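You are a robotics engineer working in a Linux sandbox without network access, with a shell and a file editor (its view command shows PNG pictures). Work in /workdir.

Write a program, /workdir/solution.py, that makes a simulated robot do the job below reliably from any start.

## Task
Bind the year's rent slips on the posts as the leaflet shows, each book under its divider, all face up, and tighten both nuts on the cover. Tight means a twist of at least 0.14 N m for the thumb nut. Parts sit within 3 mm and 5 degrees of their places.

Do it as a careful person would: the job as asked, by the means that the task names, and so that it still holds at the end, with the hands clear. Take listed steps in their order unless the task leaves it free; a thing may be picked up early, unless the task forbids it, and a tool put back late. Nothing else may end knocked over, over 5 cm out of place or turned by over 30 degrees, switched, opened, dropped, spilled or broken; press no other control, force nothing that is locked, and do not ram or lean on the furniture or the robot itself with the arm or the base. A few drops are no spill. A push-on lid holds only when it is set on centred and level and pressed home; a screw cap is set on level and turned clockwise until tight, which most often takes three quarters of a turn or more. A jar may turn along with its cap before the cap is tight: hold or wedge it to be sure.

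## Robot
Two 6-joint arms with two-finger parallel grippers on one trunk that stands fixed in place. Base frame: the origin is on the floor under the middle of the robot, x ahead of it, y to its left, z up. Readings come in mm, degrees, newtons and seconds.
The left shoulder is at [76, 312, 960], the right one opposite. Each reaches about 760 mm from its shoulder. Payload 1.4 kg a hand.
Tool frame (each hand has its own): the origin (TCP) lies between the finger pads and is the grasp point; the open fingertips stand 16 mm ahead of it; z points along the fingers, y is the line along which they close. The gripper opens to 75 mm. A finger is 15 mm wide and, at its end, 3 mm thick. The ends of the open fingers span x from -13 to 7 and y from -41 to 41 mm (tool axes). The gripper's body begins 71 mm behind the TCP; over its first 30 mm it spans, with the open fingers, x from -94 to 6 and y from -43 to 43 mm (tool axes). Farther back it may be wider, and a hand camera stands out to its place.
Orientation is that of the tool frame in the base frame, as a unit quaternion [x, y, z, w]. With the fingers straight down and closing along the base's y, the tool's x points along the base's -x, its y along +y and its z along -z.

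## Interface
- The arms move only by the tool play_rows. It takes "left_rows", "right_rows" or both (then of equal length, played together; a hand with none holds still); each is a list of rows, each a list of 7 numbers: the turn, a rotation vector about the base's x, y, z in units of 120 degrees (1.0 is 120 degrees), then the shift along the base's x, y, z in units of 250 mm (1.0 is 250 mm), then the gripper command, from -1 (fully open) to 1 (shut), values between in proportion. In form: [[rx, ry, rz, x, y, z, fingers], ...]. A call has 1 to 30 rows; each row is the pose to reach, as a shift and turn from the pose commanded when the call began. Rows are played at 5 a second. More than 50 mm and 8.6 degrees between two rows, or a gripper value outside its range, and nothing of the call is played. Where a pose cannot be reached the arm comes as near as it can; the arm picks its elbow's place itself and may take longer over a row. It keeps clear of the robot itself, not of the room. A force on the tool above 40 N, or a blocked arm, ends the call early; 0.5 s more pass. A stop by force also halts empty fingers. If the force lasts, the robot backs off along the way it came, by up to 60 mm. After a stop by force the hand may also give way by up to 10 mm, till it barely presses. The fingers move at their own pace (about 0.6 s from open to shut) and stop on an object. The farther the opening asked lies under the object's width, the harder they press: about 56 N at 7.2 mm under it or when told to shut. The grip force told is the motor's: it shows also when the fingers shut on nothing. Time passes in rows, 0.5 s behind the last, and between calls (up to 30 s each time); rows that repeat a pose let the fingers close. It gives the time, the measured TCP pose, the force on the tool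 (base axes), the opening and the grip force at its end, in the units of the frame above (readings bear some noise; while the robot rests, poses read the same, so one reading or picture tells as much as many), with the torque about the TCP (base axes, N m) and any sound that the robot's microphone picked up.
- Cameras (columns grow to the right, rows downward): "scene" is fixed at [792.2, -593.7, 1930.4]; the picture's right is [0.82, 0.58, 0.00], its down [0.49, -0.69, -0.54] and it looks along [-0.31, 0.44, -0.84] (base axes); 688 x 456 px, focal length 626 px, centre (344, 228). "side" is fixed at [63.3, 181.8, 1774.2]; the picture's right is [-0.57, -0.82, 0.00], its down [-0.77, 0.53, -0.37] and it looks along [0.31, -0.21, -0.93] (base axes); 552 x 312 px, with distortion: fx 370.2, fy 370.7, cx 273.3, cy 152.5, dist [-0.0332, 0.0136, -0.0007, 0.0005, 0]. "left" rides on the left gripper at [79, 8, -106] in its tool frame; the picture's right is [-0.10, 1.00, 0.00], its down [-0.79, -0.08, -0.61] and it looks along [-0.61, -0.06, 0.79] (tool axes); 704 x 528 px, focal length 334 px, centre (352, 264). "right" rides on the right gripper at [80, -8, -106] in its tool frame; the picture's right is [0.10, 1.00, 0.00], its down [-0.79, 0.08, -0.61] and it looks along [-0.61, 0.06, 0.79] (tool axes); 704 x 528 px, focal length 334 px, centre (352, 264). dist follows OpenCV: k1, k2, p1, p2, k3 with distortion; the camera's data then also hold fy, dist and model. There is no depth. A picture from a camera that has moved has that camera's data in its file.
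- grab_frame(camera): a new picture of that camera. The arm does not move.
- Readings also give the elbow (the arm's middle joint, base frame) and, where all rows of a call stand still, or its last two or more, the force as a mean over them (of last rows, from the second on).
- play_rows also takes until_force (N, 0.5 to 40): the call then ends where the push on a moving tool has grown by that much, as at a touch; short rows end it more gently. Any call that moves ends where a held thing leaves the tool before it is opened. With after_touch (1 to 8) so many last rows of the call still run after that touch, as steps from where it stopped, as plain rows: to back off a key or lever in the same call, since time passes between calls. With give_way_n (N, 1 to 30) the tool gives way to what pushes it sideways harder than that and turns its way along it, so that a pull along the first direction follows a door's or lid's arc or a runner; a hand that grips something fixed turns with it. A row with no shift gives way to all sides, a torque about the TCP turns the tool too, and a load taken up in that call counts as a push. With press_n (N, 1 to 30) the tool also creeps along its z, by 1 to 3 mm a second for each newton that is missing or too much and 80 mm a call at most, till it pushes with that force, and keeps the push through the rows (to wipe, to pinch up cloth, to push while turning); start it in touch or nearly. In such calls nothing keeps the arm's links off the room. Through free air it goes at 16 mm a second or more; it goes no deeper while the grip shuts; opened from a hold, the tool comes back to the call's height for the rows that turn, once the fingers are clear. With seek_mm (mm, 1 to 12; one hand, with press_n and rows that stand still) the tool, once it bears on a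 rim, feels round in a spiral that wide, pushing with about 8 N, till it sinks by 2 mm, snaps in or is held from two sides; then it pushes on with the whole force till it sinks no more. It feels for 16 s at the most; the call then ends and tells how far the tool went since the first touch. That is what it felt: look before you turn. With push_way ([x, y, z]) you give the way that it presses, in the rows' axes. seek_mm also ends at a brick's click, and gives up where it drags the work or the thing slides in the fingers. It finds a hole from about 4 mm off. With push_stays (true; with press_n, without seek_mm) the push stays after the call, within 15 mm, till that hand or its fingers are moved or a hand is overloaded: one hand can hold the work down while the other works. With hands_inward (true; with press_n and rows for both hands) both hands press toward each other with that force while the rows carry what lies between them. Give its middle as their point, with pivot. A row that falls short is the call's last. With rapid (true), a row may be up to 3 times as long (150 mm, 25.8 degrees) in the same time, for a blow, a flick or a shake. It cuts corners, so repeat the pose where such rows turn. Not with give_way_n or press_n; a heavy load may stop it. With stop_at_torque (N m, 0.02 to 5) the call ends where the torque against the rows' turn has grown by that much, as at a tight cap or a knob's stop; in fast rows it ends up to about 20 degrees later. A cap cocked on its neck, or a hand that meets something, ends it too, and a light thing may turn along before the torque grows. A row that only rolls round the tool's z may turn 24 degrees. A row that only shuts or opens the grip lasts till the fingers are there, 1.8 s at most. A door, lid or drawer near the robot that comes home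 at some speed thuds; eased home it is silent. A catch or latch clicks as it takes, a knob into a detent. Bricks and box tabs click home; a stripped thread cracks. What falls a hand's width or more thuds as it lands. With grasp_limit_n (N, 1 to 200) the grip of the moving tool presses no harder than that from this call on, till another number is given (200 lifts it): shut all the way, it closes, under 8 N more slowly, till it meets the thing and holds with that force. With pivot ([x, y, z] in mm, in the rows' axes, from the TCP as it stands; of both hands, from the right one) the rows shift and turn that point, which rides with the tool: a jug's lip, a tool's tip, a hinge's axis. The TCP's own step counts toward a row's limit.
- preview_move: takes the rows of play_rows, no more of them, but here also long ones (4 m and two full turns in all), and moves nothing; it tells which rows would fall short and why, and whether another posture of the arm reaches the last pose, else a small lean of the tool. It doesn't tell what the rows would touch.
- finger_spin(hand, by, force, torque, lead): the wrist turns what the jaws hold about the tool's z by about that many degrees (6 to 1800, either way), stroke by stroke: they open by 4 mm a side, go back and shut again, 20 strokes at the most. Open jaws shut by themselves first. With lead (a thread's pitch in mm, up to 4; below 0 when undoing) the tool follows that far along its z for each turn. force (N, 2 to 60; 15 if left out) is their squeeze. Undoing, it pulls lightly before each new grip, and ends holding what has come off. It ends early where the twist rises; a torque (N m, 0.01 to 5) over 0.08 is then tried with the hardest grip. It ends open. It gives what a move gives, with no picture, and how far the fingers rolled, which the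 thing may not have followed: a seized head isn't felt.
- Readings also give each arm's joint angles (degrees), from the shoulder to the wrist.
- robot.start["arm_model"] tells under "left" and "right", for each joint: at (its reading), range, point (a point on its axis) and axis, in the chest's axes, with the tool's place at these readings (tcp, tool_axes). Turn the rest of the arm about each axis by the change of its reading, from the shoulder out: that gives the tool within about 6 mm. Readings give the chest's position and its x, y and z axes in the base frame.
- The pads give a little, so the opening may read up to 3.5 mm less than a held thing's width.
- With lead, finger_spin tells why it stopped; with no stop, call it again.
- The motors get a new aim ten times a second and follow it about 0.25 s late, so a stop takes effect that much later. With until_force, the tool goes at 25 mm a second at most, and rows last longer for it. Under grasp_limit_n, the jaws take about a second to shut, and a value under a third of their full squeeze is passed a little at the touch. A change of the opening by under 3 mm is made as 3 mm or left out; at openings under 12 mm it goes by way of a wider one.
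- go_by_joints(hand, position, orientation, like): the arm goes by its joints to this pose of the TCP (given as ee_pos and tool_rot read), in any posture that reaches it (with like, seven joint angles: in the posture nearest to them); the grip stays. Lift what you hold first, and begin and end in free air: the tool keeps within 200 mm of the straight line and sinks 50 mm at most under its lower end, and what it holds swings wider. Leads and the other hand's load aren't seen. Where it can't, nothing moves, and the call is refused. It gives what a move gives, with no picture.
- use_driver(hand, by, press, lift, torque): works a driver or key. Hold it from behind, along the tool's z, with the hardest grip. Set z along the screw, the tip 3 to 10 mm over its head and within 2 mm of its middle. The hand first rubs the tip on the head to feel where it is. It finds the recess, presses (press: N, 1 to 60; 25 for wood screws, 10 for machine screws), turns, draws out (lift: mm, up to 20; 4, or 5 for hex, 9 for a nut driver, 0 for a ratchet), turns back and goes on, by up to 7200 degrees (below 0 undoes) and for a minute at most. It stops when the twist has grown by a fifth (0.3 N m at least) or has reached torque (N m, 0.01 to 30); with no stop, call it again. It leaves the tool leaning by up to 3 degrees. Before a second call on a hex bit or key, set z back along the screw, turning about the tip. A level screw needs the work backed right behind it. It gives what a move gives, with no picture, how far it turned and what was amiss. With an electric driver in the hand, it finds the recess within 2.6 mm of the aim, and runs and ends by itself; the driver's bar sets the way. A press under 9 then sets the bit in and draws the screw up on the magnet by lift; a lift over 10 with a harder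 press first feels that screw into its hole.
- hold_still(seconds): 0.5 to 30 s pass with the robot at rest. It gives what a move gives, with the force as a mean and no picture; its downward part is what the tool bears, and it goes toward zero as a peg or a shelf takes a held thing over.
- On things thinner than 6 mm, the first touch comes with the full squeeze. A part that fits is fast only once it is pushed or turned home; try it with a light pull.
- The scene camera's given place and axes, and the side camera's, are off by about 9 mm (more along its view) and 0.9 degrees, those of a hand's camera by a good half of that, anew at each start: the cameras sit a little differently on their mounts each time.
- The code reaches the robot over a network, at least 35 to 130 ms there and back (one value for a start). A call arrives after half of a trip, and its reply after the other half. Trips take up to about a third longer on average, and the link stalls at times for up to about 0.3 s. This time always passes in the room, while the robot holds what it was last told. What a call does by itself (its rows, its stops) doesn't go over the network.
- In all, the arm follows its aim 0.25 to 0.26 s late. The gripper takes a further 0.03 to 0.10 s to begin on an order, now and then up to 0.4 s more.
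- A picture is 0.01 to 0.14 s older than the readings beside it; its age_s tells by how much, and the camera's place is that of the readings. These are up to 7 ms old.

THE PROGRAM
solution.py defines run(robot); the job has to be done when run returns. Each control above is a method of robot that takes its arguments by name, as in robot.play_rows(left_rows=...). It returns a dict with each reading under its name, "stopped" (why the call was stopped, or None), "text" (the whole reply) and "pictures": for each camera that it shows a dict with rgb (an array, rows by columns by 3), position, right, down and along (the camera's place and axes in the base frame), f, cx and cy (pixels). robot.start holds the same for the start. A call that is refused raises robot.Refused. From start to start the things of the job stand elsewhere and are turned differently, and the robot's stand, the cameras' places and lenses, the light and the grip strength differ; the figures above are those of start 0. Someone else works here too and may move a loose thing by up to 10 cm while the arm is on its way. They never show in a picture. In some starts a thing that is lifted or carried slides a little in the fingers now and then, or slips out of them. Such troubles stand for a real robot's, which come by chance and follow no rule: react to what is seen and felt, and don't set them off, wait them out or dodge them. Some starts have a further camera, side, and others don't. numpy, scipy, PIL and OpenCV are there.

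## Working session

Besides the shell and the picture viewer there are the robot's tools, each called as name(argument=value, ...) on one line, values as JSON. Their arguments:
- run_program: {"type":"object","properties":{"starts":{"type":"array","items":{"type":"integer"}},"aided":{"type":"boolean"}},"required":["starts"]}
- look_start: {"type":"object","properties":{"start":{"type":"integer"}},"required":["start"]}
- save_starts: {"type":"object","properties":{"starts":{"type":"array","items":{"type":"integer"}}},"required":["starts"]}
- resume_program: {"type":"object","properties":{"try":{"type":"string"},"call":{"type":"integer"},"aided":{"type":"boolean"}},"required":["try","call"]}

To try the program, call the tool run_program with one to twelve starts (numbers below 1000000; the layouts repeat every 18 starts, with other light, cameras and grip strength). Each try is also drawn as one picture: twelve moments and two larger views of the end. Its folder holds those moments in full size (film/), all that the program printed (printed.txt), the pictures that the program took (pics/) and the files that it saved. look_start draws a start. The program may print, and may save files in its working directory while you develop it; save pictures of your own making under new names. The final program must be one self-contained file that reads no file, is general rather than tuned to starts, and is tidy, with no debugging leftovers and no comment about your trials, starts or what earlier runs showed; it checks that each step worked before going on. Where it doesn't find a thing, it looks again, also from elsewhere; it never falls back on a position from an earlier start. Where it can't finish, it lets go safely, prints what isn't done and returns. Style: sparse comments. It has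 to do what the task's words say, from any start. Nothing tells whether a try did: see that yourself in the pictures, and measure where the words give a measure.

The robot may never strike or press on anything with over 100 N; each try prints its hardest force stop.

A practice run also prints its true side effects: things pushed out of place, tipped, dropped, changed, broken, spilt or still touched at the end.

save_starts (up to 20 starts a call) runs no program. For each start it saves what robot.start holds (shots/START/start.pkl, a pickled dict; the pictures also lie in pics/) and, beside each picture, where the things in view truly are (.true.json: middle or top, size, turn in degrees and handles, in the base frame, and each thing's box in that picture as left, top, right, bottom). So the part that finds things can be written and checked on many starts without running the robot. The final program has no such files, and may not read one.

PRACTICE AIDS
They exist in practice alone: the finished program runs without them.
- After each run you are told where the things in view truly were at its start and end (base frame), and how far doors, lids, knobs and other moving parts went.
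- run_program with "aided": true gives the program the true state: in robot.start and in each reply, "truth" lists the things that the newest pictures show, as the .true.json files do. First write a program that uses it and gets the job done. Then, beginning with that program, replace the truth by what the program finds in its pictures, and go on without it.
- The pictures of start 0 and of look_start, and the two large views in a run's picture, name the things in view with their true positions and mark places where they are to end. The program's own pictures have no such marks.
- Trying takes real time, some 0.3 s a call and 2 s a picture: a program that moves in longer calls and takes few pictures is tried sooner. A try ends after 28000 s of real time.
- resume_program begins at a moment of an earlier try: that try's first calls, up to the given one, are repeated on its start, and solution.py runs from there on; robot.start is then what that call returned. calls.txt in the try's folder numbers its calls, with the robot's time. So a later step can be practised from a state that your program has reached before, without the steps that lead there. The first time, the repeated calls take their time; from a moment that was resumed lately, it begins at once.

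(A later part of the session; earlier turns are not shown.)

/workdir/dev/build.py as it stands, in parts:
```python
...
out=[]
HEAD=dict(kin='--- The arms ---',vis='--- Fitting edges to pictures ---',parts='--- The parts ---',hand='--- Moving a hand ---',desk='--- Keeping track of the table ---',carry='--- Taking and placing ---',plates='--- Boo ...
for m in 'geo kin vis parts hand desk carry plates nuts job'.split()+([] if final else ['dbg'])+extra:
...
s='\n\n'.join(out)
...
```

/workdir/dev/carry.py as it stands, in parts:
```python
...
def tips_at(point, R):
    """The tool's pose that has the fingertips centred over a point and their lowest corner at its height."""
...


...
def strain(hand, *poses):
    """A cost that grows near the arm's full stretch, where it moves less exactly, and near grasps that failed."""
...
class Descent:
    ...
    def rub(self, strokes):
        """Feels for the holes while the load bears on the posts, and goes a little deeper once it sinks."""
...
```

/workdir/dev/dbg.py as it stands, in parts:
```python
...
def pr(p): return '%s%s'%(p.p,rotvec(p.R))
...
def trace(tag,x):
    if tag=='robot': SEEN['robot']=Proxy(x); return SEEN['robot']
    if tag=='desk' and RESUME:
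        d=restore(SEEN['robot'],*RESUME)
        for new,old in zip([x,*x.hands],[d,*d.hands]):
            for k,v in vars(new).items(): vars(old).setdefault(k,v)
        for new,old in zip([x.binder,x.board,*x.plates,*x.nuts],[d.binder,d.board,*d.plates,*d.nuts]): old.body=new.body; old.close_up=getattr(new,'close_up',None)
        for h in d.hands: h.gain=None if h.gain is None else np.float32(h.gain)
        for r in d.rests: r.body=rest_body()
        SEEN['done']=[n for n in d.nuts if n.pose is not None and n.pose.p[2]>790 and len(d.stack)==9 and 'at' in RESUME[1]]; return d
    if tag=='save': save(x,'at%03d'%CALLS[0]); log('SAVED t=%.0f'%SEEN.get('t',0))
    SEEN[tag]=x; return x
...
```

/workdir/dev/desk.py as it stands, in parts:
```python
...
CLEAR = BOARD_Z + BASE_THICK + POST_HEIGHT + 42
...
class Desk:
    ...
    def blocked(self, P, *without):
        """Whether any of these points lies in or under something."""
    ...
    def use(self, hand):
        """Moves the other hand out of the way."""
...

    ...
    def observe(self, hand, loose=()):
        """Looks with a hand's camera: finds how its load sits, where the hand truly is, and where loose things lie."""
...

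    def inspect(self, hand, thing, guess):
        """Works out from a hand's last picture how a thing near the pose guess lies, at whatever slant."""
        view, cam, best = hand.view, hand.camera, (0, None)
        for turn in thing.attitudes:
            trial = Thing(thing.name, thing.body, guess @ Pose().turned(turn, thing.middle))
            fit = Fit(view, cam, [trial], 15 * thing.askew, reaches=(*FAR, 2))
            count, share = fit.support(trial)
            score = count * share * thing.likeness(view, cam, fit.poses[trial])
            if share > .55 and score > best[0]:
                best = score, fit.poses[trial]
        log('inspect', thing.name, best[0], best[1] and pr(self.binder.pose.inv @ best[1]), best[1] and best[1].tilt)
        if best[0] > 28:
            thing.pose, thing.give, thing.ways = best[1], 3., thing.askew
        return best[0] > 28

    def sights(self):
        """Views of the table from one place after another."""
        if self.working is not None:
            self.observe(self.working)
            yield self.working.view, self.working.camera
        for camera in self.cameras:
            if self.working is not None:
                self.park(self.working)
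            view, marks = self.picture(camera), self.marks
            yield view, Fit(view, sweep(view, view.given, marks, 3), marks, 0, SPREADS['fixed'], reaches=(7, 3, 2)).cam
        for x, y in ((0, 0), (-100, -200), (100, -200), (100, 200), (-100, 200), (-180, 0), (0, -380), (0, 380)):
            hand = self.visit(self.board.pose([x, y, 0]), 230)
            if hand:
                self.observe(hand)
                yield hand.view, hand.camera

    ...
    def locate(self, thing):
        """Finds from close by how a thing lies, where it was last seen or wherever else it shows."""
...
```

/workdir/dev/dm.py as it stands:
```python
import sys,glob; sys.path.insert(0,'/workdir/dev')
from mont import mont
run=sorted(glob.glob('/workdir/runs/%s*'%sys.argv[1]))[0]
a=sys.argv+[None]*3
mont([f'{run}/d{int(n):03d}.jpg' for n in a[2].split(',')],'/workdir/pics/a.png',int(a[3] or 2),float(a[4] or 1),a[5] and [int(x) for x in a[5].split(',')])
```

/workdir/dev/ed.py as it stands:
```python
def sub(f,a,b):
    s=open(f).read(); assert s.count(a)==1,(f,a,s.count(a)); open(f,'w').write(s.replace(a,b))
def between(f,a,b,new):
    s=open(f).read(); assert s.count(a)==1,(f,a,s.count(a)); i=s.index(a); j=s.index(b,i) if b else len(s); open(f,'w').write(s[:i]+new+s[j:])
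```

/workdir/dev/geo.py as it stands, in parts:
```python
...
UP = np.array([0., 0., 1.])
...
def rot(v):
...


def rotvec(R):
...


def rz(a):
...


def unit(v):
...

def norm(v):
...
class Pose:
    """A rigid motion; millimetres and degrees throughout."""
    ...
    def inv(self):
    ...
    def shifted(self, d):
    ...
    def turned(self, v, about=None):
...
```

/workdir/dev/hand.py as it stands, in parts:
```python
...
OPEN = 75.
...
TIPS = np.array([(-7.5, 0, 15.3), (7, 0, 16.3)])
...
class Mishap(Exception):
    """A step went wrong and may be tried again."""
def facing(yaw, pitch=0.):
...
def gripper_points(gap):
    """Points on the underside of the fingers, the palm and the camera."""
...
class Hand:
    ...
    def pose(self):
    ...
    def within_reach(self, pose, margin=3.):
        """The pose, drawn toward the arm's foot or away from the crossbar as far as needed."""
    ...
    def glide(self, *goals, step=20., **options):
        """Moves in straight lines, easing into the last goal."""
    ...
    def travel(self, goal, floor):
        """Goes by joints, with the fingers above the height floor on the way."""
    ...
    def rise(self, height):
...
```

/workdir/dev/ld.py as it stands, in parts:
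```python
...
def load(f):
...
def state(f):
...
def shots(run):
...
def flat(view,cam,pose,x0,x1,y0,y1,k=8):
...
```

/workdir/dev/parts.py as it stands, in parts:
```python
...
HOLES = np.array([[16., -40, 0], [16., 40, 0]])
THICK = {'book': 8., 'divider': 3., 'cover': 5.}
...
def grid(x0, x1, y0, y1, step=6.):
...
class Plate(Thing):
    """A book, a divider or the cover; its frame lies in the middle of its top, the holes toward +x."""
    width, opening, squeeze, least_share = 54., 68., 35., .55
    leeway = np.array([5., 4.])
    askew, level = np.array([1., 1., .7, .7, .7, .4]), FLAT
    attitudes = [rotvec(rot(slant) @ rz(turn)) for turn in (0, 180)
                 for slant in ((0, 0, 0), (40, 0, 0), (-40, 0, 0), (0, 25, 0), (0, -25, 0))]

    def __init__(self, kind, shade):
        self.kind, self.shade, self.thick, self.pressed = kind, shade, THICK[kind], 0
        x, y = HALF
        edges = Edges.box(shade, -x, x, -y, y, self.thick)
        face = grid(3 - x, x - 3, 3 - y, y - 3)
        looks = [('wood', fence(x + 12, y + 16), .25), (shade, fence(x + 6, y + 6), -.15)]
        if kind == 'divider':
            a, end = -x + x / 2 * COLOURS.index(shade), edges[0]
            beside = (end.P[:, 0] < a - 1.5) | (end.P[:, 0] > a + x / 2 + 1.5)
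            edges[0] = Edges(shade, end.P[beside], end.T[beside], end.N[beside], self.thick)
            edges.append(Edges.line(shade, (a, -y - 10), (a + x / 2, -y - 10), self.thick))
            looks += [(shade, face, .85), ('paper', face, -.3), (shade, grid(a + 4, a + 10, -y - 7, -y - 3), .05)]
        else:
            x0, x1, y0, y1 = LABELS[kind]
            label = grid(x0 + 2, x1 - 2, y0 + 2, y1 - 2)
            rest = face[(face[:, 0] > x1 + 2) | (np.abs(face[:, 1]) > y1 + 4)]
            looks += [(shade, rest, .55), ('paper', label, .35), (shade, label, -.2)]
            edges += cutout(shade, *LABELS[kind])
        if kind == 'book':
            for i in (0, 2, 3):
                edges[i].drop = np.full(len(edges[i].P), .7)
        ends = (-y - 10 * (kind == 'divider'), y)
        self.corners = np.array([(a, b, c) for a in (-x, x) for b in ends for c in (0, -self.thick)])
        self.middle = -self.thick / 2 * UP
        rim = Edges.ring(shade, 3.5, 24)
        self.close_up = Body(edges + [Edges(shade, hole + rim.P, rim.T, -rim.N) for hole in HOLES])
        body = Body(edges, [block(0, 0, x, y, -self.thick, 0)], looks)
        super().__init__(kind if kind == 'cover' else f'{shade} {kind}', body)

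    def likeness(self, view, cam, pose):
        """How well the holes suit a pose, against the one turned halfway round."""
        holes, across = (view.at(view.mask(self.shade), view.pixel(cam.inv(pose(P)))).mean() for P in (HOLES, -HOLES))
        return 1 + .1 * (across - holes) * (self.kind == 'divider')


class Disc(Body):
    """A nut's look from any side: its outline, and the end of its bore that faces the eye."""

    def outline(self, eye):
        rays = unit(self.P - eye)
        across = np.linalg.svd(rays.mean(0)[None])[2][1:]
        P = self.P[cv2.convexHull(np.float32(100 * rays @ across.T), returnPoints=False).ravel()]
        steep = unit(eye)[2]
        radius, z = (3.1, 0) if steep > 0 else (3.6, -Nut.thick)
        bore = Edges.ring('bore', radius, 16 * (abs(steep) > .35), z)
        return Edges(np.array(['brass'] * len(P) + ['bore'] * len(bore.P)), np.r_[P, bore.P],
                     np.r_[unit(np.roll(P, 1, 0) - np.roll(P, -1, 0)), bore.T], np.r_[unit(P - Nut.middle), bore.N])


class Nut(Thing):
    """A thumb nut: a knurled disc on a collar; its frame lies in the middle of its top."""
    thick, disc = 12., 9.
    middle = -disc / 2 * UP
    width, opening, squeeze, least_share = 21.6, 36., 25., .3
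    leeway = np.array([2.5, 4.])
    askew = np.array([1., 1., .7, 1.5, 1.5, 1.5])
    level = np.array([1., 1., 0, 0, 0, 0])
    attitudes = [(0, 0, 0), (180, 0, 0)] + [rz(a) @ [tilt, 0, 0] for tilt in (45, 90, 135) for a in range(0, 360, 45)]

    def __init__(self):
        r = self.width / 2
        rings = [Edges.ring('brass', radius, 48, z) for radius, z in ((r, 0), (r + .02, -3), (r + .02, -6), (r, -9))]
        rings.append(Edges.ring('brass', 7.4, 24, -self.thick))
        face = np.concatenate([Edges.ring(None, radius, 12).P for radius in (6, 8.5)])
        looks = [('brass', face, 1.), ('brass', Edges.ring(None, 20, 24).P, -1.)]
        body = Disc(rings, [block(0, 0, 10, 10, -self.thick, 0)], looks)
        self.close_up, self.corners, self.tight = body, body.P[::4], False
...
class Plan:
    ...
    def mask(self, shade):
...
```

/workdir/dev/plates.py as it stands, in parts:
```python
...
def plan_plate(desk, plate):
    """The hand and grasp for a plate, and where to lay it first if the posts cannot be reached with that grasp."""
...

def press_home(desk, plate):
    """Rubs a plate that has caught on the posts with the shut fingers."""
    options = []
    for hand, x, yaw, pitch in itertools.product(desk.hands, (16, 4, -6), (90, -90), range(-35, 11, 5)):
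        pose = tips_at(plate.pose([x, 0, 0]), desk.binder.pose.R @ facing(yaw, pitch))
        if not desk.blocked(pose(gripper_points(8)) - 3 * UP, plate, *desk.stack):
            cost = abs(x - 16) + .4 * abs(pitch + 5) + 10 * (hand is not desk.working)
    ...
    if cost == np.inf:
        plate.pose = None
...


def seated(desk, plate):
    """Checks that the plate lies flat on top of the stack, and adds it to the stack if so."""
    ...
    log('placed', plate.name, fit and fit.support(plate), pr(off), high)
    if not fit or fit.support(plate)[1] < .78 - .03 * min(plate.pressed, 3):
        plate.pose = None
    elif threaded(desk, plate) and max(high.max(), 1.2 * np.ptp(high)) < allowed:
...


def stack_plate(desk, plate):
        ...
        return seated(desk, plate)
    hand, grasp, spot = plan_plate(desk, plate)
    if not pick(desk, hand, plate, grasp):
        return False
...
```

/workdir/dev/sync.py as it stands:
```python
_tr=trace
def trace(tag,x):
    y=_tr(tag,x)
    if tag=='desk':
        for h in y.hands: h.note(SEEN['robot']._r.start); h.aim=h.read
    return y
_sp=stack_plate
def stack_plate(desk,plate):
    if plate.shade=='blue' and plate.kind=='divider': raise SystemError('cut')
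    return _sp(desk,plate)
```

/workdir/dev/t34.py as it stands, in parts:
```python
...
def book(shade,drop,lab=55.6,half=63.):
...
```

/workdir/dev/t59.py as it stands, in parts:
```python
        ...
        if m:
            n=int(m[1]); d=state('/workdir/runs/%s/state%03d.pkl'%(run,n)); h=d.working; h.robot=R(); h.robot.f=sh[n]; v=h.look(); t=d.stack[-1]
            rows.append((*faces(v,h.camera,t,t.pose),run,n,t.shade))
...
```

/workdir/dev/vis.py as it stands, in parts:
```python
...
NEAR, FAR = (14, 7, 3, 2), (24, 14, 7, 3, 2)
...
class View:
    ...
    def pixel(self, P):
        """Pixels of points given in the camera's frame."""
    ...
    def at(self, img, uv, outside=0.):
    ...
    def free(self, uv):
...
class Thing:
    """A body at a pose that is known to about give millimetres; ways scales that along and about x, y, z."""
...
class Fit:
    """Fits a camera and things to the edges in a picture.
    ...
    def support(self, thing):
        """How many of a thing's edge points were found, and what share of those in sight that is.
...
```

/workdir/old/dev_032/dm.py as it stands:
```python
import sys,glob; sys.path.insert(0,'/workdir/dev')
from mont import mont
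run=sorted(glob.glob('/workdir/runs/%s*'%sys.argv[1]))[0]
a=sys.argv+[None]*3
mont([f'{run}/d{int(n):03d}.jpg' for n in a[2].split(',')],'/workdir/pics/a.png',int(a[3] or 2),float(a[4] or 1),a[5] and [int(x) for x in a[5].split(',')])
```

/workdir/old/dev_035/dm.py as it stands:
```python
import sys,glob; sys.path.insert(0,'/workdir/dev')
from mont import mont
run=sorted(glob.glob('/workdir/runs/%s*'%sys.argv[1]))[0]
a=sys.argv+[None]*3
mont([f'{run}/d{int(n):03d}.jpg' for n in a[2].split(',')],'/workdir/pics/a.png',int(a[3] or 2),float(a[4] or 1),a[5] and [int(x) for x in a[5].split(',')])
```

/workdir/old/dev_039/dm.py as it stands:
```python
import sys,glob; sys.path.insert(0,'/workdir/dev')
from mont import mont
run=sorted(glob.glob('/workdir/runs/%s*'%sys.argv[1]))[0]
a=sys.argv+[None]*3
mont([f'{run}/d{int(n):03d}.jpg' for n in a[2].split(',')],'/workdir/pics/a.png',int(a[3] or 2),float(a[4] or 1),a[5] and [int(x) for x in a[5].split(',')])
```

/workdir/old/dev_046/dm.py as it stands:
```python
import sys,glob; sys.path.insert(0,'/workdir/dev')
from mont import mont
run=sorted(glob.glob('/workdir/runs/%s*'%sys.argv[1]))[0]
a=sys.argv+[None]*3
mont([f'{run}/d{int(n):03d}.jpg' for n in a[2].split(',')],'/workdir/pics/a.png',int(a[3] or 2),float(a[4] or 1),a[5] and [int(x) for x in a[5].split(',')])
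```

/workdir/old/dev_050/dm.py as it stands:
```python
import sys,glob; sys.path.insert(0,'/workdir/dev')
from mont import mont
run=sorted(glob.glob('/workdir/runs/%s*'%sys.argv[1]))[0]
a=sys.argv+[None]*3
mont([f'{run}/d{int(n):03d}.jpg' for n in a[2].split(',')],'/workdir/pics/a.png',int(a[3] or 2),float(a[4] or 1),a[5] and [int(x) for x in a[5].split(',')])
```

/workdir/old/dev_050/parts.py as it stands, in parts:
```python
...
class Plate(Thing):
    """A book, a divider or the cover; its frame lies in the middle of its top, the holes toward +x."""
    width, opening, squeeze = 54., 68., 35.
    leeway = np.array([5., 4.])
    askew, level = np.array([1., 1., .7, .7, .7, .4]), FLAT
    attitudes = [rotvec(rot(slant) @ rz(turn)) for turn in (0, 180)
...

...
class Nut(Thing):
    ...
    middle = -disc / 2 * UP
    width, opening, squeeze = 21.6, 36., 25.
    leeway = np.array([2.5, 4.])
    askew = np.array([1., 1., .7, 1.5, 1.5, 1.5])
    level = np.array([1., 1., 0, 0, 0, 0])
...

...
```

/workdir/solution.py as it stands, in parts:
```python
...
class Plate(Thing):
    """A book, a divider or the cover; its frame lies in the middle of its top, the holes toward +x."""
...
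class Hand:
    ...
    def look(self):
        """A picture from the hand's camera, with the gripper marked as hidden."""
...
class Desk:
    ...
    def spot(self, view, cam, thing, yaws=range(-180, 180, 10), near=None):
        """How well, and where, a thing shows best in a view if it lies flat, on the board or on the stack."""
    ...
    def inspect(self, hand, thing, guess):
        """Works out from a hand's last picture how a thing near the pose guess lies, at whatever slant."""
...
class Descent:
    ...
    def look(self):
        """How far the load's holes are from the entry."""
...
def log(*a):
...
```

```bash
cd /workdir/dev && python3 - <<'EOF'
from ed import *
sub('parts.py',"""            looks += [(shade, face, .85), ('paper', face, -.3), (shade, grid(a + 4, a + 10, -y - 7, -y - 3), .05)]
""","""            tab = grid(a + 4, a + 10, -y - 7, -y - 3)
            looks += [(shade, face, .85), ('paper', face, -.3), (shade, tab, .05)]
            self.signs = (face, .75), (tab, .3)
""")
sub('parts.py',"""        self.kind, self.shade, self.thick, self.pressed = kind, shade, THICK[kind], 0
""","""        self.kind, self.shade, self.thick, self.pressed, self.signs = kind, shade, THICK[kind], 0, ()
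""")
sub('parts.py',"""        return 1 + .1 * (across - holes) * (self.kind == 'divider')
""","""        return 1 + .1 * (across - holes) * (self.kind == 'divider')

    def shows(self, view, cam):
        \"\"\"Whether a divider's face and tab show; its outline alone could be that of the book under it.\"\"\"
        spots = [(view.pixel(cam.inv(self.pose(P))), least) for P, least in self.signs]
        return all((view.at(view.mask(self.shade), uv) - least) @ view.free(uv) >= 0 for uv, least in spots)
""")
sub('plates.py',"""    if not fit or fit.support(plate)[1] < .78 - .03 * min(plate.pressed, 3):
""","""    if not fit or fit.support(plate)[1] < .72 or not plate.shows(desk.working.view, fit.cam):
""")
sub('dbg.py',"old.close_up=getattr(new,'close_up',None)","old.close_up=getattr(new,'close_up',None); old.signs=getattr(new,'signs',())")
EOF
echo "Plate.signs=()" >> dbg.py; python3 build.py 050_start127:at503 sync; sed -n 500,504p ../runs/050_start127/calls.txt
```

```text
500 743.2 s play_rows
501 745.3 s play_rows
502 747.1 s play_rows
503 747.2 s grab_frame
504 754.7 s play_rows
```

resume_program(try="050_start127", call=502)

```text
start 127: the program ran to its end; ended at 1265 s after 185 calls; force stops 0; side effects: none; picture: runs/053_start127/film.png
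truly, at the start (base frame, mm): yellow slip book middle [637.0, 275.0, 757.0], turned -88.0 degrees; yellow divider middle [421.0, -200.0, 754.0], turned -91.0 degrees; green slip book middle [421.0, 119.0, 757.0], turned -92.0 degrees; green divider middle [637.0, -200.0, 754.0], turned -88.0 degrees; blue slip book middle [421.0, -39.0, 757.0], turned -89.0 degrees; blue divider middle [529.0, 270.0, 754.0], turned -92.0 degrees; red slip book middle [529.0, -195.0, 757.0], turned -91.0 degrees; red divider middle [421.0, 270.0, 754.0], turned -89.0 degrees; binder cover middle [641.0, 110.0, 755.0], turned -90.0 degrees; thumb nut middle [593.0, -102.0, 751.0], turned -32.0 degrees; thumb nut middle [508.0, -100.0, 751.0], turned -92.0 degrees; post binder middle [537.0, 40.0, 777.0], turned -90.0 degrees; binder work board middle [529.0, 40.0, 741.0], turned -90.0 degrees
truly, at the end (base frame, mm): yellow slip book middle [537.0, 40.0, 755.0], turned -90.0 degrees; yellow divider middle [538.0, 34.0, 760.0], turned -89.0 degrees; green slip book middle [538.0, 39.0, 766.0], turned -89.0 degrees; green divider middle [530.0, 66.0, 789.0], turned -86.0 degrees; blue slip book middle [421.0, -39.0, 757.0], turned -89.0 degrees; blue divider middle [529.0, 270.0, 754.0], turned -92.0 degrees; red slip book middle [529.0, -195.0, 757.0], turned -91.0 degrees; red divider middle [421.0, 270.0, 754.0], turned -89.0 degrees; binder cover middle [641.0, 110.0, 755.0], turned -90.0 degrees; thumb nut middle [593.0, -102.0, 751.0], turned -32.0 degrees; thumb nut middle [508.0, -100.0, 751.0], turned -92.0 degrees
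Trying again: the green divider does not show where it was.
Trying again: no grasp on the green divider was found.
Trying again: no grasp on the green divider was found.
Trying again: no grasp on the green divider was found.
Trying again: the green divider does not show where it was.
Trying again: the green divider does not show where it was.
Trying again: no grasp on the green divider was found.
Trying again: no grasp on the green divider was found.
Trying again: the green divider does not show where it was.
Trying again: the green divider does not show where it was.
Trying again: no grasp on the green divider was found.
Trying again: the green divider does not show where it was.
Stopped: the green divider does not show where it was. Not done: stacking the green divider, stacking the blue book, stacking the blue divider, stacking the red book, stacking the red divider, stacking the cover, tightening the right nut, tightening the left nut.
```

```bash
cd /workdir; grep -v "rub\|SAVED" runs/053_start127/log.txt | cut -c1-140 | head -60; python3 dev/dm.py 053_start127 $(grep " see " runs/053_start127/log.txt | head -6 | awk '{print $1}' | paste -sd,) 3 .65
```

```text
504   see n=470 sh=0.77 err=[-0.3  1.4  0.3  0.2 -0.2  0.2] 
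504 locate green divider 1.07 [ 516.   76.  773.]
505 AIM [ 0.5  0.3  3.8 -2.9  1.7  0.4]
507   see n=599 sh=0.76 err=[-1.   0.   0.2 -0.1 -0.1 -0.1] 
507 inspect green divider 38.04 [ 10.8  32.   40.4][ 11.4  19.3  22.1] 22.28
507 green divider 99.96 left [-1.8 24.2  7.5][ 93.6 111.6 -34.1] [ 402.3  120.6  756. ]
509   see n=904 sh=0.80 err=[-1.3 -1.7  1.   0.1  0.  -0.2] 
509 over green divider (11 0.10) [ 0.  0.  0.]
509 MISHAP the green divider does not show where it was
511   see n=892 sh=0.78 err=[-1.3 -1.7  1.2  0.1 -0.  -0.2] 
511 locate green divider 1.08 [ 519.   64.  773.]
513   see n=864 sh=0.78 err=[ 0.2  1.   0.   0.2  0.1  0.1] 
513 inspect green divider 54.61 [-7.5 28.2 37. ][ -0.9 -39.    4.1] 39.02
513 MISHAP no grasp on the green divider was found
515   see n=871 sh=0.79 err=[-0.2  0.6 -0.1  0.2  0.2  0.1] 
515 locate green divider 1.07 [ 519.   46.  773.]
517   see n=726 sh=0.81 err=[-0.7  0.5 -0.8  0.   0.   0. ] 
517 inspect green divider 0 None None
519 locate green divider 0.68 [ 525.   40.  773.]
521   see n=710 sh=0.81 err=[-0.7 -0.  -1.1  0.1  0.  -0.1] 
521 inspect green divider 0 None None
523 locate green divider 0.94 [ 519.   49.  773.]
525   see n=725 sh=0.80 err=[-0.4  0.4 -0.6  0.1 -0.   0. ] 
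525 inspect green divider 0 None None
527   see n=1033 sh=0.83 err=[-1.9 -0.2 -0.8 -0.   0.   0. ] 
527 locate green divider 0.98 [ 519.   64.  773.]
529   see n=788 sh=0.80 err=[-1.2 -1.9  0.4  0.1 -0.1 -0.2] 
529 inspect green divider 35.81 [34.3 -4.8  7.9][   4.3    9.2  179.5] 6.48
529 MISHAP no grasp on the green divider was found
531   see n=838 sh=0.82 err=[-1.4 -1.9  0.2  0.1 -0.2 -0.2] 
531 locate green divider 0.96 [ 531.   46.  773.]
532 AIM [ 0.4 -1.4  1.9 -1.5  0.  -0.1]
534   see n=741 sh=0.80 err=[-0.4  0.1 -0.2  0.1  0.   0. ] 
534 inspect green divider 0 None None
536 locate green divider 0.69 [ 525.   40.  773.]
538   see n=718 sh=0.82 err=[ 0.   0.5 -0.6  0.1  0.1 -0. ] 
538 inspect green divider 0 None None
540 locate green divider 0.95 [ 519.   49.  773.]
542   see n=757 sh=0.83 err=[-0.4  0.3  0.4 -0.  -0.1 -0. ] 
542 inspect green divider 0 None None
544   see n=1014 sh=0.84 err=[-1.7 -0.5 -0.7 -0.   0.   0. ] 
544 locate green divider 0.97 [ 519.   43.  773.]
546   see n=717 sh=0.81 err=[-1.6 -1.9 -0.7  0.1 -0.  -0.2] 
546 inspect green divider 0 None None
548 AIM [-0.   1.8 -2.3  0.8 -0.1 -0.2]
550   see n=1320 sh=0.95 err=[-0.7  0.7  0.5  0.1 -0.1  0.1] 
550 locate green divider 0.40 [516. -17. 773.]
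551 AIM [ 0.2 -1.4  3.1 -2.1  0.3 -0.3]
553   see n=711 sh=0.84 err=[-0.4  0.3 -0.5 -0.3  0.2  0.1] 
553 inspect green divider 53.21 [  3.6   1.7  13.5][   2.4   -1.4 -179.8] 1.78
553 MISHAP no grasp on the green divider was found
555   see n=696 sh=0.82 err=[-0.4  0.4 -0.5 -0.3  0.2  0.1] 
555 locate green divider 0.90 [ 516.   76.  773.]
558   see n=580 sh=0.77 err=[-0.1  0.5  0.5 -0.2 -0.2 -0.1] 
558 inspect green divider 39.19 [ 27.1  44.1  20.9][ 12.2   7.7  21.4] 14.38
558 green divider 95.12 left [-0.2 19.   8.8][ 100.7 -133.6   23.2] [ 402.3  120.6  756. ]
559 AIM [-0.4  1.3 -1.4  1.2 -0.3  0.3]
561   see n=509 sh=0.73 err=[-0.1 -0.7  1.5 -0.  -0.3  0. ] 
561 over green divider (4 0.04) [ 0.  0.  0.]
561 MISHAP the green divider does not show where it was
```

View /workdir/pics/a.png

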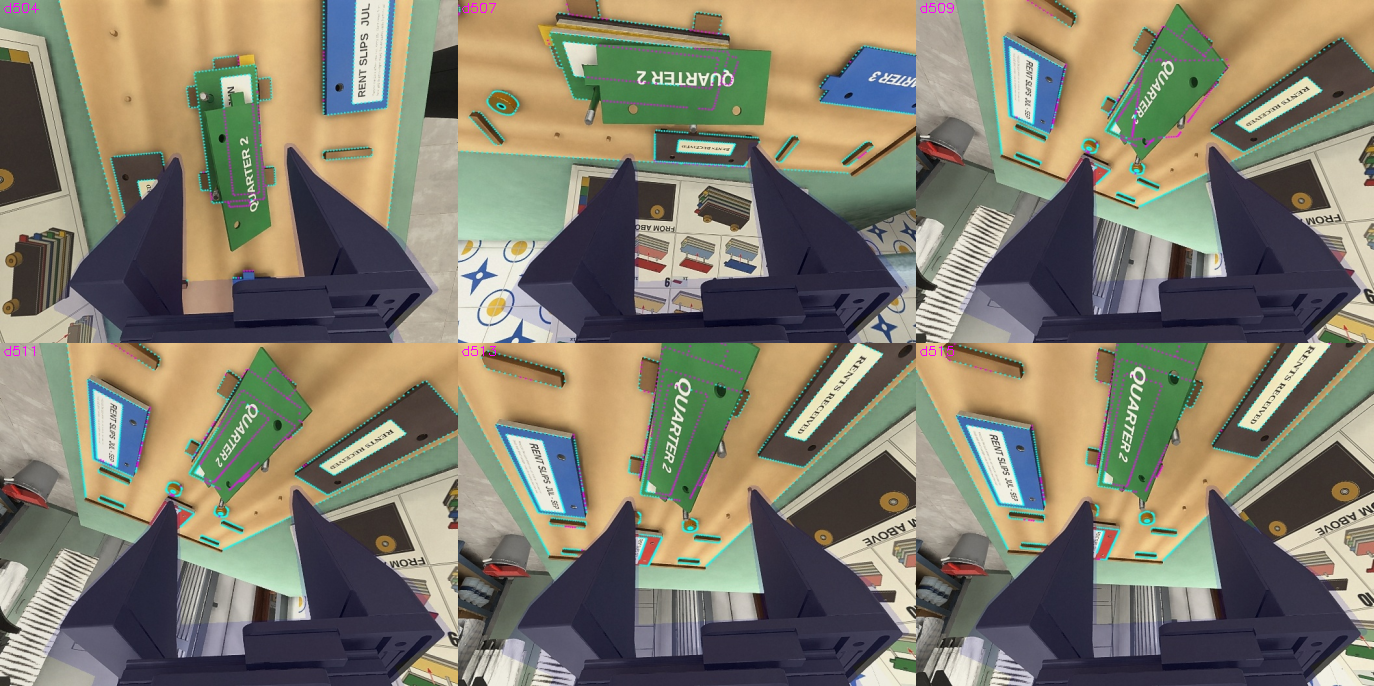

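```bash
cd /workdir && ls -l --time-style=+%T runs/053_start127/d504.jpg runs/053_start127/d561.jpg runs/053_start127/log.txt runs/053_start127/solution.py | awk '{print $6,$7}'; cd dev; python3 build.py; cat > t60.py <<'EOF'
from ld import *
import re,time
os.chdir('/tmp')
S.save=S.snap=lambda *a: None
class R:
    def grab_frame(s,camera): return {'pictures':{camera:load(s.f)}}
for f in sorted(sum([glob.glob('/workdir/runs/%s*/log.txt'%a) for a in sys.argv[1:]],[])):
    run=f.split('/')[-2]; sh=dict((int(a[-7:-4]),b) for a,b in shots(run)); g0=None; k=0
    for l in open(f):
        m=re.match(r'(\d+) locate .*\[(.*)\]',l)
        if m: g0=np.array(m[2].split(),float)
        m=re.match(r'(\d+) inspect (\w+ \w+|cover) (.*)',l)
        if m and not m[2].startswith('nut') and k<14 and int(m[1]) in sh:
            k+=1; n=int(m[1])
            try: d=state('/workdir/runs/%s/state%03d.pkl'%(run,n))
            except Exception: continue
            h=d.working; h.robot=R(); h.robot.f=sh[n]; h.view=h.look()
            i=[p.name for p in d.plates].index(m[2]); t=d.plates[i]=Plate(d.plates[i].kind,d.plates[i].shade)
            sc,g=d.spot(h.view,h.camera,t,near=g0); out=[]; S.log=lambda *a: out.append(a); t0=time.time()
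            d.inspect(h,t,g); np.set_printoptions(precision=0)
            print(run[:3],n,m[2],'was',m[3].split()[0],'now %.0f'%out[-1][2],out[-1][3],'%.1fs'%(time.time()-t0))
EOF
python3 t60.py 053 04 03 2>&1 | cut -c1-130
```

```text
05:28:22 runs/053_start127/d504.jpg
05:31:22 runs/053_start127/d561.jpg
05:38:14 runs/053_start127/log.txt
04:52:27 runs/053_start127/solution.py
032 272 red book was 200.11905 now 210 [   0.43 -191.91   10.53][ 7.16  0.24  1.64] 0.1s
035 148 blue divider was 129.8 now 130 [ -7. 236.   5.][-0.  0. -2.] 0.1s
035 39 yellow book was 210.0 now 210 [-2. -8. 10.][ 6.  2. -2.] 0.1s
035 91 yellow book was 190.24019 now 190 [ 0. -1. 15.][ 6. 10. -0.] 0.1s
035 142 yellow book was 195.07881 now 193 [  4.   2.  15.][ 7. 10. -0.] 0.1s
035 195 yellow book was 197.04434 now 197 [  1.   0.  15.][ 7.  9.  0.] 0.1s
035 248 yellow book was 195.12195 now 195 [ 3. -0. 15.][ 6.  9. -1.] 0.1s
035 279 yellow book was 196.0 now 196 [-2.  4. 14.][ 7.  6. -5.] 0.1s
035 325 yellow book was 197.07805 now 197 [  5.   2.  11.][ 7.  1. -0.] 0.1s
035 358 yellow book was 195.0201 now 195 [  9.   3.  11.][ 7.  1.  0.] 0.1s
035 387 yellow book was 195.12195 now 195 [  8.   2.  11.][ 7.  1.  1.] 0.1s
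035 417 yellow book was 201.01952 now 201 [-2.  1. 11.][ 7.  1.  0.] 0.1s
035 421 yellow book was 199.0197 now 199 [-2.  1. 11.][ 7.  1.  0.] 0.1s
035 425 yellow book was 191.0804 now 193 [-2.  1. 11.][ 7.  1.  0.] 0.1s
035 429 yellow book was 193.12315 now 193 [-1.  1. 11.][ 7.  1.  0.] 0.1s
035 433 yellow book was 193.04523 now 193 [-2.  1. 11.][ 7.  1.  0.] 0.1s
035 255 red divider was 0 now 109 [-1.  0. 50.][-6. -2. -1.] 0.1s
035 257 red divider was 53.781513 now 110 [-1. -0. 51.][-6. -1. -1.] 0.1s
036 255 red divider was 108.16 now 108 [-1.  0. 50.][-6. -2. -1.] 0.1s
042 253 cover was 170.13889 now 176 [ 101.   60.    7.][-0.  1.  2.] 0.1s
042 29 yellow book was 0 now 0 None 0.1s
042 33 yellow book was 208.00476 now 208 [  94.  242.   11.][-0.  0.  5.] 0.1s
047 168 blue divider was 129.8 now 130 [ -7. 235.   5.][-0.  1. -2.] 0.1s
047 137 blue divider was 129.8 now 130 [ -8. 236.   5.][-0. -0. -2.] 0.1s
048 190 red book was 210.0 now 210 [ -13. -237.   10.][ 0. -1. -2.] 0.1s
048 42 yellow divider was 130.90001 now 131 [-117. -236.    5.][ 0.  0. -1.] 0.1s
053 507 green divider was 38.04 now 38 [ 11.  32.  40.][ 11.  19.  22.] 0.1s
053 513 green divider was 54.61 now 55 [-7. 28. 37.][ -1. -39.   4.] 0.1s
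053 517 green divider was 0 now 0 None 0.1s
053 521 green divider was 0 now 0 None 0.1s
053 525 green divider was 0 now 0 None 0.1s
053 529 green divider was 35.81 now 36 [34. -5.  8.][   4.    9.  179.] 0.1s
053 534 green divider was 0 now 0 None 0.1s
053 538 green divider was 0 now 0 None 0.1s
053 542 green divider was 0 now 0 None 0.1s
053 546 green divider was 0 now 0 None 0.1s
053 553 green divider was 53.21 now 53 [  4.   2.  14.][   2.   -1. -180.] 0.1s
053 558 green divider was 39.19 now 39 [ 27.  44.  21.][ 12.   8.  21.] 0.1s
053 565 green divider was 39.19 now 39 [ 25.  42.  23.][ 13.   9.  22.] 0.1s
053 572 green divider was 53.29 now 53 [-7. 26. 35.][ -2. -37.   4.] 0.1s
```

```bash
cd /workdir/dev && python3 - <<'EOF'
from ed import *
between('desk.py','    def inspect','    def sights','''    def inspect(self, hand, thing, guess):
        """Works out from a hand's last picture how a thing near the pose guess lies, at whatever slant."""
        view, cam, best = hand.view, hand.camera, (0, None)
        for pose in thing.ways_to_lie(guess, cam.p):
            trial = Thing(thing.name, thing.body, pose)
            fit = Fit(view, cam, [trial], 15 * thing.askew, reaches=(*FAR, 2))
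            count, share = fit.support(trial)
            score = count * share * thing.likeness(view, cam, fit.poses[trial])
            if share > thing.fair_share and score > best[0]:
                best = score, fit.poses[trial]
        log('inspect', thing.name, best[0], best[1] and pr(self.binder.pose.inv @ best[1]), best[1] and best[1].tilt)
        if best[0] > 28:
            thing.pose, thing.give, thing.ways = best[1], 3., thing.askew
        return best[0] > 28

''')
sub('parts.py',"    width, opening, squeeze, least_share = 54., 68., 35., .55\n","    width, opening, squeeze = 54., 68., 35.\n    least_share, fair_share = .5, .62\n")
sub('parts.py',"    width, opening, squeeze, least_share = 21.6, 36., 25., .3\n","    width, opening, squeeze = 21.6, 36., 25.\n    least_share, fair_share = .3, .55\n")
sub('parts.py',"""    attitudes = [rotvec(rot(slant) @ rz(turn)) for turn in (0, 180)
                 for slant in ((0, 0, 0), (40, 0, 0), (-40, 0, 0), (0, 25, 0), (0, -25, 0))]
""","")
sub('parts.py',"""    attitudes = [(0, 0, 0), (180, 0, 0)] + [rz(a) @ [tilt, 0, 0] for tilt in (45, 90, 135) for a in range(0, 360, 45)]
""","")
between('parts.py','''    def likeness(self, view, cam, pose):
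        """How well the holes''','class Disc','''    def ways_to_lie(self, flat, eye):
        """Poses that the plate may have if it shows about where it would when lying at the pose flat."""
        slants = (0, 0, 0), (40, 0, 0), (-40, 0, 0), (0, 20, 0), (0, -20, 0), (0, 42, 0), (0, -42, 0)
        for slant, turn, along in itertools.product(slants, (0, 180), (0, -14, 14, -28, 28)):
            pose = flat @ Pose([0, along, 0], rot(slant) @ rz(turn))
            height = flat.p[2] - self.thick - pose(self.corners)[:, 2].min()
            yield pose.shifted((eye - flat.p) * height / (eye - flat.p)[2])

    def shows(self, view, cam, pose):
        """Whether a divider's face and tab show at a pose; its outline alone could be that of its book."""
        spots = [(view.pixel(cam.inv(pose(P))), least) for P, least in self.signs]
        return all((view.at(view.mask(self.shade), uv) - least) @ view.free(uv) >= 0 for uv, least in spots)

    def likeness(self, view, cam, pose):
        """How well the holes and the tab suit a pose, against the one turned halfway round."""
        holes, across = (view.at(view.mask(self.shade), view.pixel(cam.inv(pose(P)))).mean() for P in (HOLES, -HOLES))
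        return self.shows(view, cam, pose) * (1 + .1 * (across - holes) * (self.kind == 'divider'))


''')
sub('parts.py','''    def likeness(self, view, cam, pose):
        """How well the face that''','''    def ways_to_lie(self, flat, eye):
        turns = [(0, 0, 0), (180, 0, 0)] + [rz(a) @ [tilt, 0, 0] for tilt in (45, 90, 135) for a in range(0, 360, 45)]
        return [flat @ Pose().turned(turn, self.middle) for turn in turns]

    def likeness(self, view, cam, pose):
        """How well the face that''')
sub('plates.py',"plate.shows(desk.working.view, fit.cam)","plate.shows(desk.working.view, fit.cam, plate.pose)")
between('plates.py','def press_home','def seated','''def poise(desk, plate, xs):
    """Brings shut fingers over a plate, at one of the spots xs across it; gives the hand and where it would touch."""
    options = []
    for hand, x, yaw, pitch in itertools.product(desk.hands, xs, (90, -90), range(-35, 11, 5)):
        pose = tips_at(plate.pose([x, 0, 0]), desk.binder.pose.R @ facing(yaw, pitch))
        if not desk.blocked(pose(gripper_points(8)) - 3 * UP, plate, *desk.stack):
            cost = abs(x - xs[0]) + .4 * abs(pitch + 5) + 10 * (hand is not desk.working)
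            options.append((cost + 3 * strain(hand, pose, pose.shifted(15 * UP)), hand, pose))
    cost, hand, pose = min(options, key=first_item, default=[np.inf] * 3)
    if cost == np.inf:
        plate.pose = None
        raise Mishap(f'the {plate.name} cannot be pressed down')
    log('press', cost, hand.name, pr(pose))
    desk.use(hand)
    hand.opening = 2.
    hand.travel(pose.shifted(15 * UP), CLEAR)
    desk.observe(hand)
    return hand, pose


def press_home(desk, plate):
    """Rubs a plate that has caught on the posts with the shut fingers."""
    hand, pose = poise(desk, plate, (16, 4, -6))
    hand.glide(pose.shifted(-4 * UP), step=4)
    hand.rub(pose, 70 * plate.pressed, 8)
    plate.pressed += 1
    hand.opening = OPEN
    hand.rise(CLEAR + 10)


def lay_flat(desk, plate):
    """Strokes a plate that leans on one long edge down its slope."""
    hand, pose = poise(desk, plate, (4, -4, 12, -12))
    downhill = unit(plate.pose.R[:, 2] * [1, 1, 0])
    drop = pose(TIPS)[:, 2].min() - plate.pose(plate.corners)[:, 2].min() - plate.thick
    hand.glide(pose, hand.within_reach(pose.shifted(8 * downhill - (drop + 2) * UP)), step=3)
    plate.pose = Pose(plate.pose.p + 8 * downhill - drop * UP, rz(plate.pose.yaw))
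    hand.rise(CLEAR + 10)
    desk.locate(plate)


''')
sub('plates.py',"""    hand, grasp, spot = plan_plate(desk, plate)
""","""    if abs(plate.pose.R[2, 0]) > .4:
        lay_flat(desk, plate)
        return False
    hand, grasp, spot = plan_plate(desk, plate)
""")
EOF
python3 build.py; python3 t60.py 053 04 032 036 2>&1 | cut -c1-130; python3 t58.py | grep "inspect\|placed"
```

```text
032 272 red book was 200.11905 now 210 [   0.43 -191.91   10.53][ 7.16  0.24  1.64] 0.7s
036 255 red divider was 108.16 now 108 [-1.  0. 50.][-6. -2. -1.] 0.5s
042 253 cover was 170.13889 now 176 [ 101.   60.    7.][-0.  1.  2.] 0.7s
042 29 yellow book was 0 now 0 None 0.6s
042 33 yellow book was 208.00476 now 210 [  94.  242.   11.][-0.  0.  5.] 0.8s
047 168 blue divider was 129.8 now 130 [ -7. 235.   5.][-0.  1. -2.] 0.6s
047 137 blue divider was 129.8 now 130 [ -8. 236.   5.][-0. -0. -2.] 0.6s
048 190 red book was 210.0 now 210 [ -13. -237.   10.][ 0. -1. -2.] 0.8s
048 42 yellow divider was 130.90001 now 131 [-117. -236.    5.][ 0.  0. -1.] 0.6s
053 507 green divider was 38.04 now 79 [-10.  33.  40.][ -5. -42.   2.] 0.5s
053 513 green divider was 54.61 now 75 [-8. 29. 38.][  0. -41.   4.] 0.5s
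053 517 green divider was 0 now 70 [-7. 35. 37.][-10. -38.   0.] 0.5s
053 521 green divider was 0 now 76 [-8. 36. 37.][-11. -41.   0.] 0.5s
053 525 green divider was 0 now 68 [-7. 35. 37.][-10. -38.   0.] 0.5s
053 529 green divider was 35.81 now 111 [-9. 31. 39.][ -0. -42.   4.] 0.5s
053 534 green divider was 0 now 73 [-7. 35. 37.][-10. -38.   0.] 0.5s
053 538 green divider was 0 now 73 [-8. 36. 38.][-11. -41.   0.] 0.5s
053 542 green divider was 0 now 75 [-7. 36. 37.][-11. -40.   0.] 0.5s
053 546 green divider was 0 now 75 [-8. 36. 37.][-11. -40.  -0.] 0.5s
053 553 green divider was 53.21 now 50 [-2. -1. 25.][  -7.    4. -178.] 0.5s
053 558 green divider was 39.19 now 0 None 0.5s
053 565 green divider was 39.19 now 123 [-8. 31. 39.][  0. -41.   4.] 0.5s
053 572 green divider was 53.29 now 70 [-8. 31. 39.][ -0. -41.   4.] 0.5s
placed green divider (84, np.float64(0.717948717948718)) [-0.34 -1.18  1.04][ 3.24 -2.84  1.13] [-0.4   4.08]
inspect green divider 104.74237515158573 [-8.24 31.35 39.62][ -0.41 -41.51   4.15] 41.507330852678
placed green divider (54, np.float64(0.6136363636363636)) [ 0.53 -1.82 -1.03][ 1.97  0.1   0.58] [-2.43  0.32]
inspect green divider 73.25954124383759 [-0.64 -4.33 33.98][   0.57   22.37 -176.91] 14.419192953525693
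```

```bash
cd /workdir/dev && sed -i "s/if plate.shade=='blue' and plate.kind=='divider':/if plate.shade=='blue' or CALLS[0]>590:/" sync.py && python3 build.py 050_start127:at503 sync
```

```text
(no output)
```

resume_program(try="050_start127", call=502)

```text
start 127: the program ran to its end; ended at 965 s after 92 calls; force stops 0; side effects: none; picture: runs/054_start127/film.png
truly, at the start (base frame, mm): yellow slip book middle [637.0, 275.0, 757.0], turned -88.0 degrees; yellow divider middle [421.0, -200.0, 754.0], turned -91.0 degrees; green slip book middle [421.0, 119.0, 757.0], turned -92.0 degrees; green divider middle [637.0, -200.0, 754.0], turned -88.0 degrees; blue slip book middle [421.0, -39.0, 757.0], turned -89.0 degrees; blue divider middle [529.0, 270.0, 754.0], turned -92.0 degrees; red slip book middle [529.0, -195.0, 757.0], turned -91.0 degrees; red divider middle [421.0, 270.0, 754.0], turned -89.0 degrees; binder cover middle [641.0, 110.0, 755.0], turned -90.0 degrees; thumb nut middle [593.0, -102.0, 751.0], turned -32.0 degrees; thumb nut middle [508.0, -100.0, 751.0], turned -92.0 degrees; post binder middle [537.0, 40.0, 777.0], turned -90.0 degrees; binder work board middle [529.0, 40.0, 741.0], turned -90.0 degrees
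truly, at the end (base frame, mm): yellow slip book middle [537.0, 40.0, 755.0], turned -90.0 degrees; yellow divider middle [538.0, 33.0, 760.0], turned -89.0 degrees; green slip book middle [538.0, 38.0, 766.0], turned -89.0 degrees; green divider middle [530.0, 63.0, 789.0], turned -88.0 degrees; blue slip book middle [421.0, -39.0, 757.0], turned -89.0 degrees; blue divider middle [529.0, 270.0, 754.0], turned -92.0 degrees; red slip book middle [529.0, -195.0, 757.0], turned -91.0 degrees; red divider middle [421.0, 270.0, 754.0], turned -89.0 degrees; binder cover middle [641.0, 109.0, 755.0], turned -90.0 degrees; thumb nut middle [593.0, -102.0, 751.0], turned -32.0 degrees; thumb nut middle [508.0, -100.0, 751.0], turned -92.0 degrees
Stopped: cut. Not done: stacking the green divider, stacking the blue book, stacking the blue divider, stacking the red book, stacking the red divider, stacking the cover, tightening the right nut, tightening the left nut.
```

```bash
cd /workdir; grep -v "rub\|SAVED" runs/054_start127/log.txt | cut -c1-140 | head -30; python3 dev/dm.py 054_start127 $(grep " see " runs/054_start127/log.txt | sed -n 2,7p | awk '{print $1}' | paste -sd,) 3 .65
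```

```text
504   see n=472 sh=0.78 err=[-0.3  1.4  0.3  0.2 -0.2  0.2] 
504 locate green divider 1.06 [ 516.   76.  773.]
505 AIM [ 0.5  0.   4.2 -3.3  1.5  0.1]
507   see n=594 sh=0.76 err=[-1.1  0.1  0.1 -0.1 -0.1 -0.1] 
507 inspect green divider 82.37 [-10.   33.1  40.2][ -4.8 -41.6   2.2] 41.85
507 press 13.63 left [ 512.1   75.7  809.7][ 124.8 -124.6    5.4]
509   see n=601 sh=0.95 err=[-0.6 -1.4  1.1  0.  -0.2 -0.1] 
513   see n=577 sh=0.76 err=[-0.4  0.6  0.1 -0.1 -0.1  0. ] 
513 inspect green divider 110.47 [-8.3 30.2 39.1][  2.2 -41.4   4.2] 41.41
513 press 14.17 left [ 513.8   74.   809.1][ 122.1 -122.    10.7]
515   see n=607 sh=0.93 err=[-0.7 -1.5  1.3  0.1 -0.3 -0.1] 
519   see n=595 sh=0.77 err=[-0.7  0.4  0.1 -0.1 -0.1  0. ] 
519 inspect green divider 0 None None
520   see n=588 sh=0.77 err=[-0.7  0.4 -0.  -0.2 -0.1  0. ] 
520 locate green divider 0.96 [ 546.   85.  773.]
522   see n=752 sh=0.80 err=[-1.7 -2.1 -0.3  0.1  0.  -0.2] 
522 inspect green divider 68.08 [-7.6 30.4 37.9][ -3.5 -34.3   2.1] 34.43
522 press 14.34 left [ 514.8   74.3  807.5][ 122.1 -122.    10.7]
524   see n=577 sh=0.93 err=[-0.2 -1.1  1.8  0.1 -0.4 -0.1] 
528   see n=583 sh=0.77 err=[-0.2  0.5  0.1 -0.1 -0.1  0. ] 
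528 inspect green divider 112.55 [-8.3 29.7 38.9][  2.1 -41.    3.8] 41.08
528 press 14.21 left [ 513.8   73.6  808.9][ 122.1 -122.    10.7]
530   see n=604 sh=0.92 err=[-0.5 -1.1  1.6  0.1 -0.3 -0.1] 
534   see n=584 sh=0.76 err=[-0.2  0.6  0.3 -0.1 -0.1  0. ] 
534 inspect green divider 0 None None
535   see n=582 sh=0.76 err=[-0.2  0.6  0.2 -0.1 -0.1  0. ] 
535 locate green divider 0.96 [ 546.   85.  773.]
537   see n=748 sh=0.80 err=[-1.8 -2.1 -0.1  0.   0.1 -0.2] 
537 inspect green divider 69.35 [-7.6 29.8 37.8][ -3.  -34.9   2.1] 35.05
537 press 14.35 left [ 514.7   73.7  807.5][ 122.1 -122.    10.7]
```

View /workdir/pics/a.png

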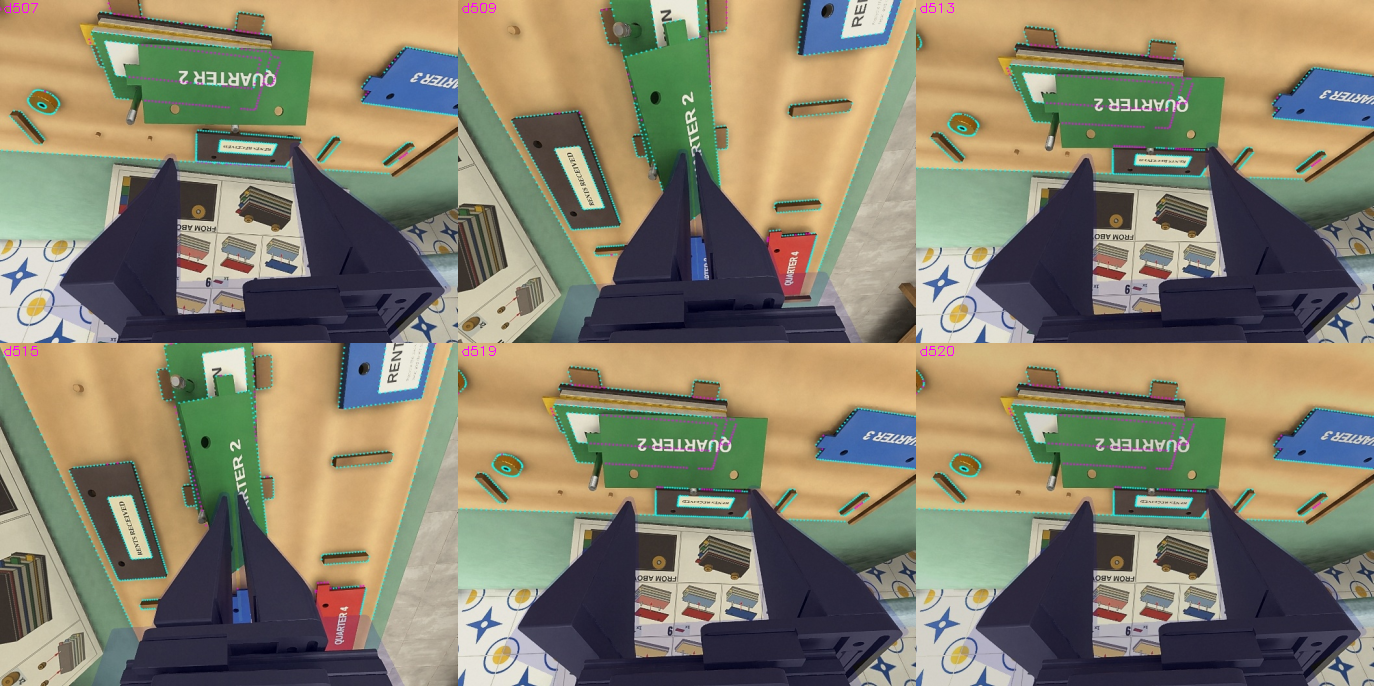

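```bash
cd /workdir/dev && python3 - <<'EOF'
from ed import *
sub('plates.py',"def poise(desk, plate, xs):","def poise(desk, plate, xs, y=0.):")
sub('plates.py',"tips_at(plate.pose([x, 0, 0])","tips_at(plate.pose([x, y, 0])")
between('plates.py','def lay_flat','def seated','''def lay_flat(desk, plate):
    """Lays a plate flat that leans on one long edge, by pushing its upper edge down away from the posts."""
    upper, posts = np.sign(plate.pose.R[2, 0]) * np.array([20, 14]), desk.binder.pose(HOLES)[:, :2]
    y = max((-32, 0, 32), key=lambda y: min(norm(plate.pose([upper[0], y, 0])[:2] - post) for post in posts))
    hand, pose = poise(desk, plate, upper, y)
    level = plate.pose(plate.corners)[:, 2].min() + plate.thick
    hand.glide(pose, hand.within_reach(pose.shifted((level - pose(TIPS)[:, 2].min()) * UP)), step=3)
    plate.pose = Pose([*plate.pose.p[:2], level], rz(plate.pose.yaw))
    hand.rise(CLEAR + 10)
    desk.locate(plate)


''')
EOF
sed -i "s/>590/>560/" sync.py; python3 build.py 050_start127:at503 sync
```

```text
(no output)
```

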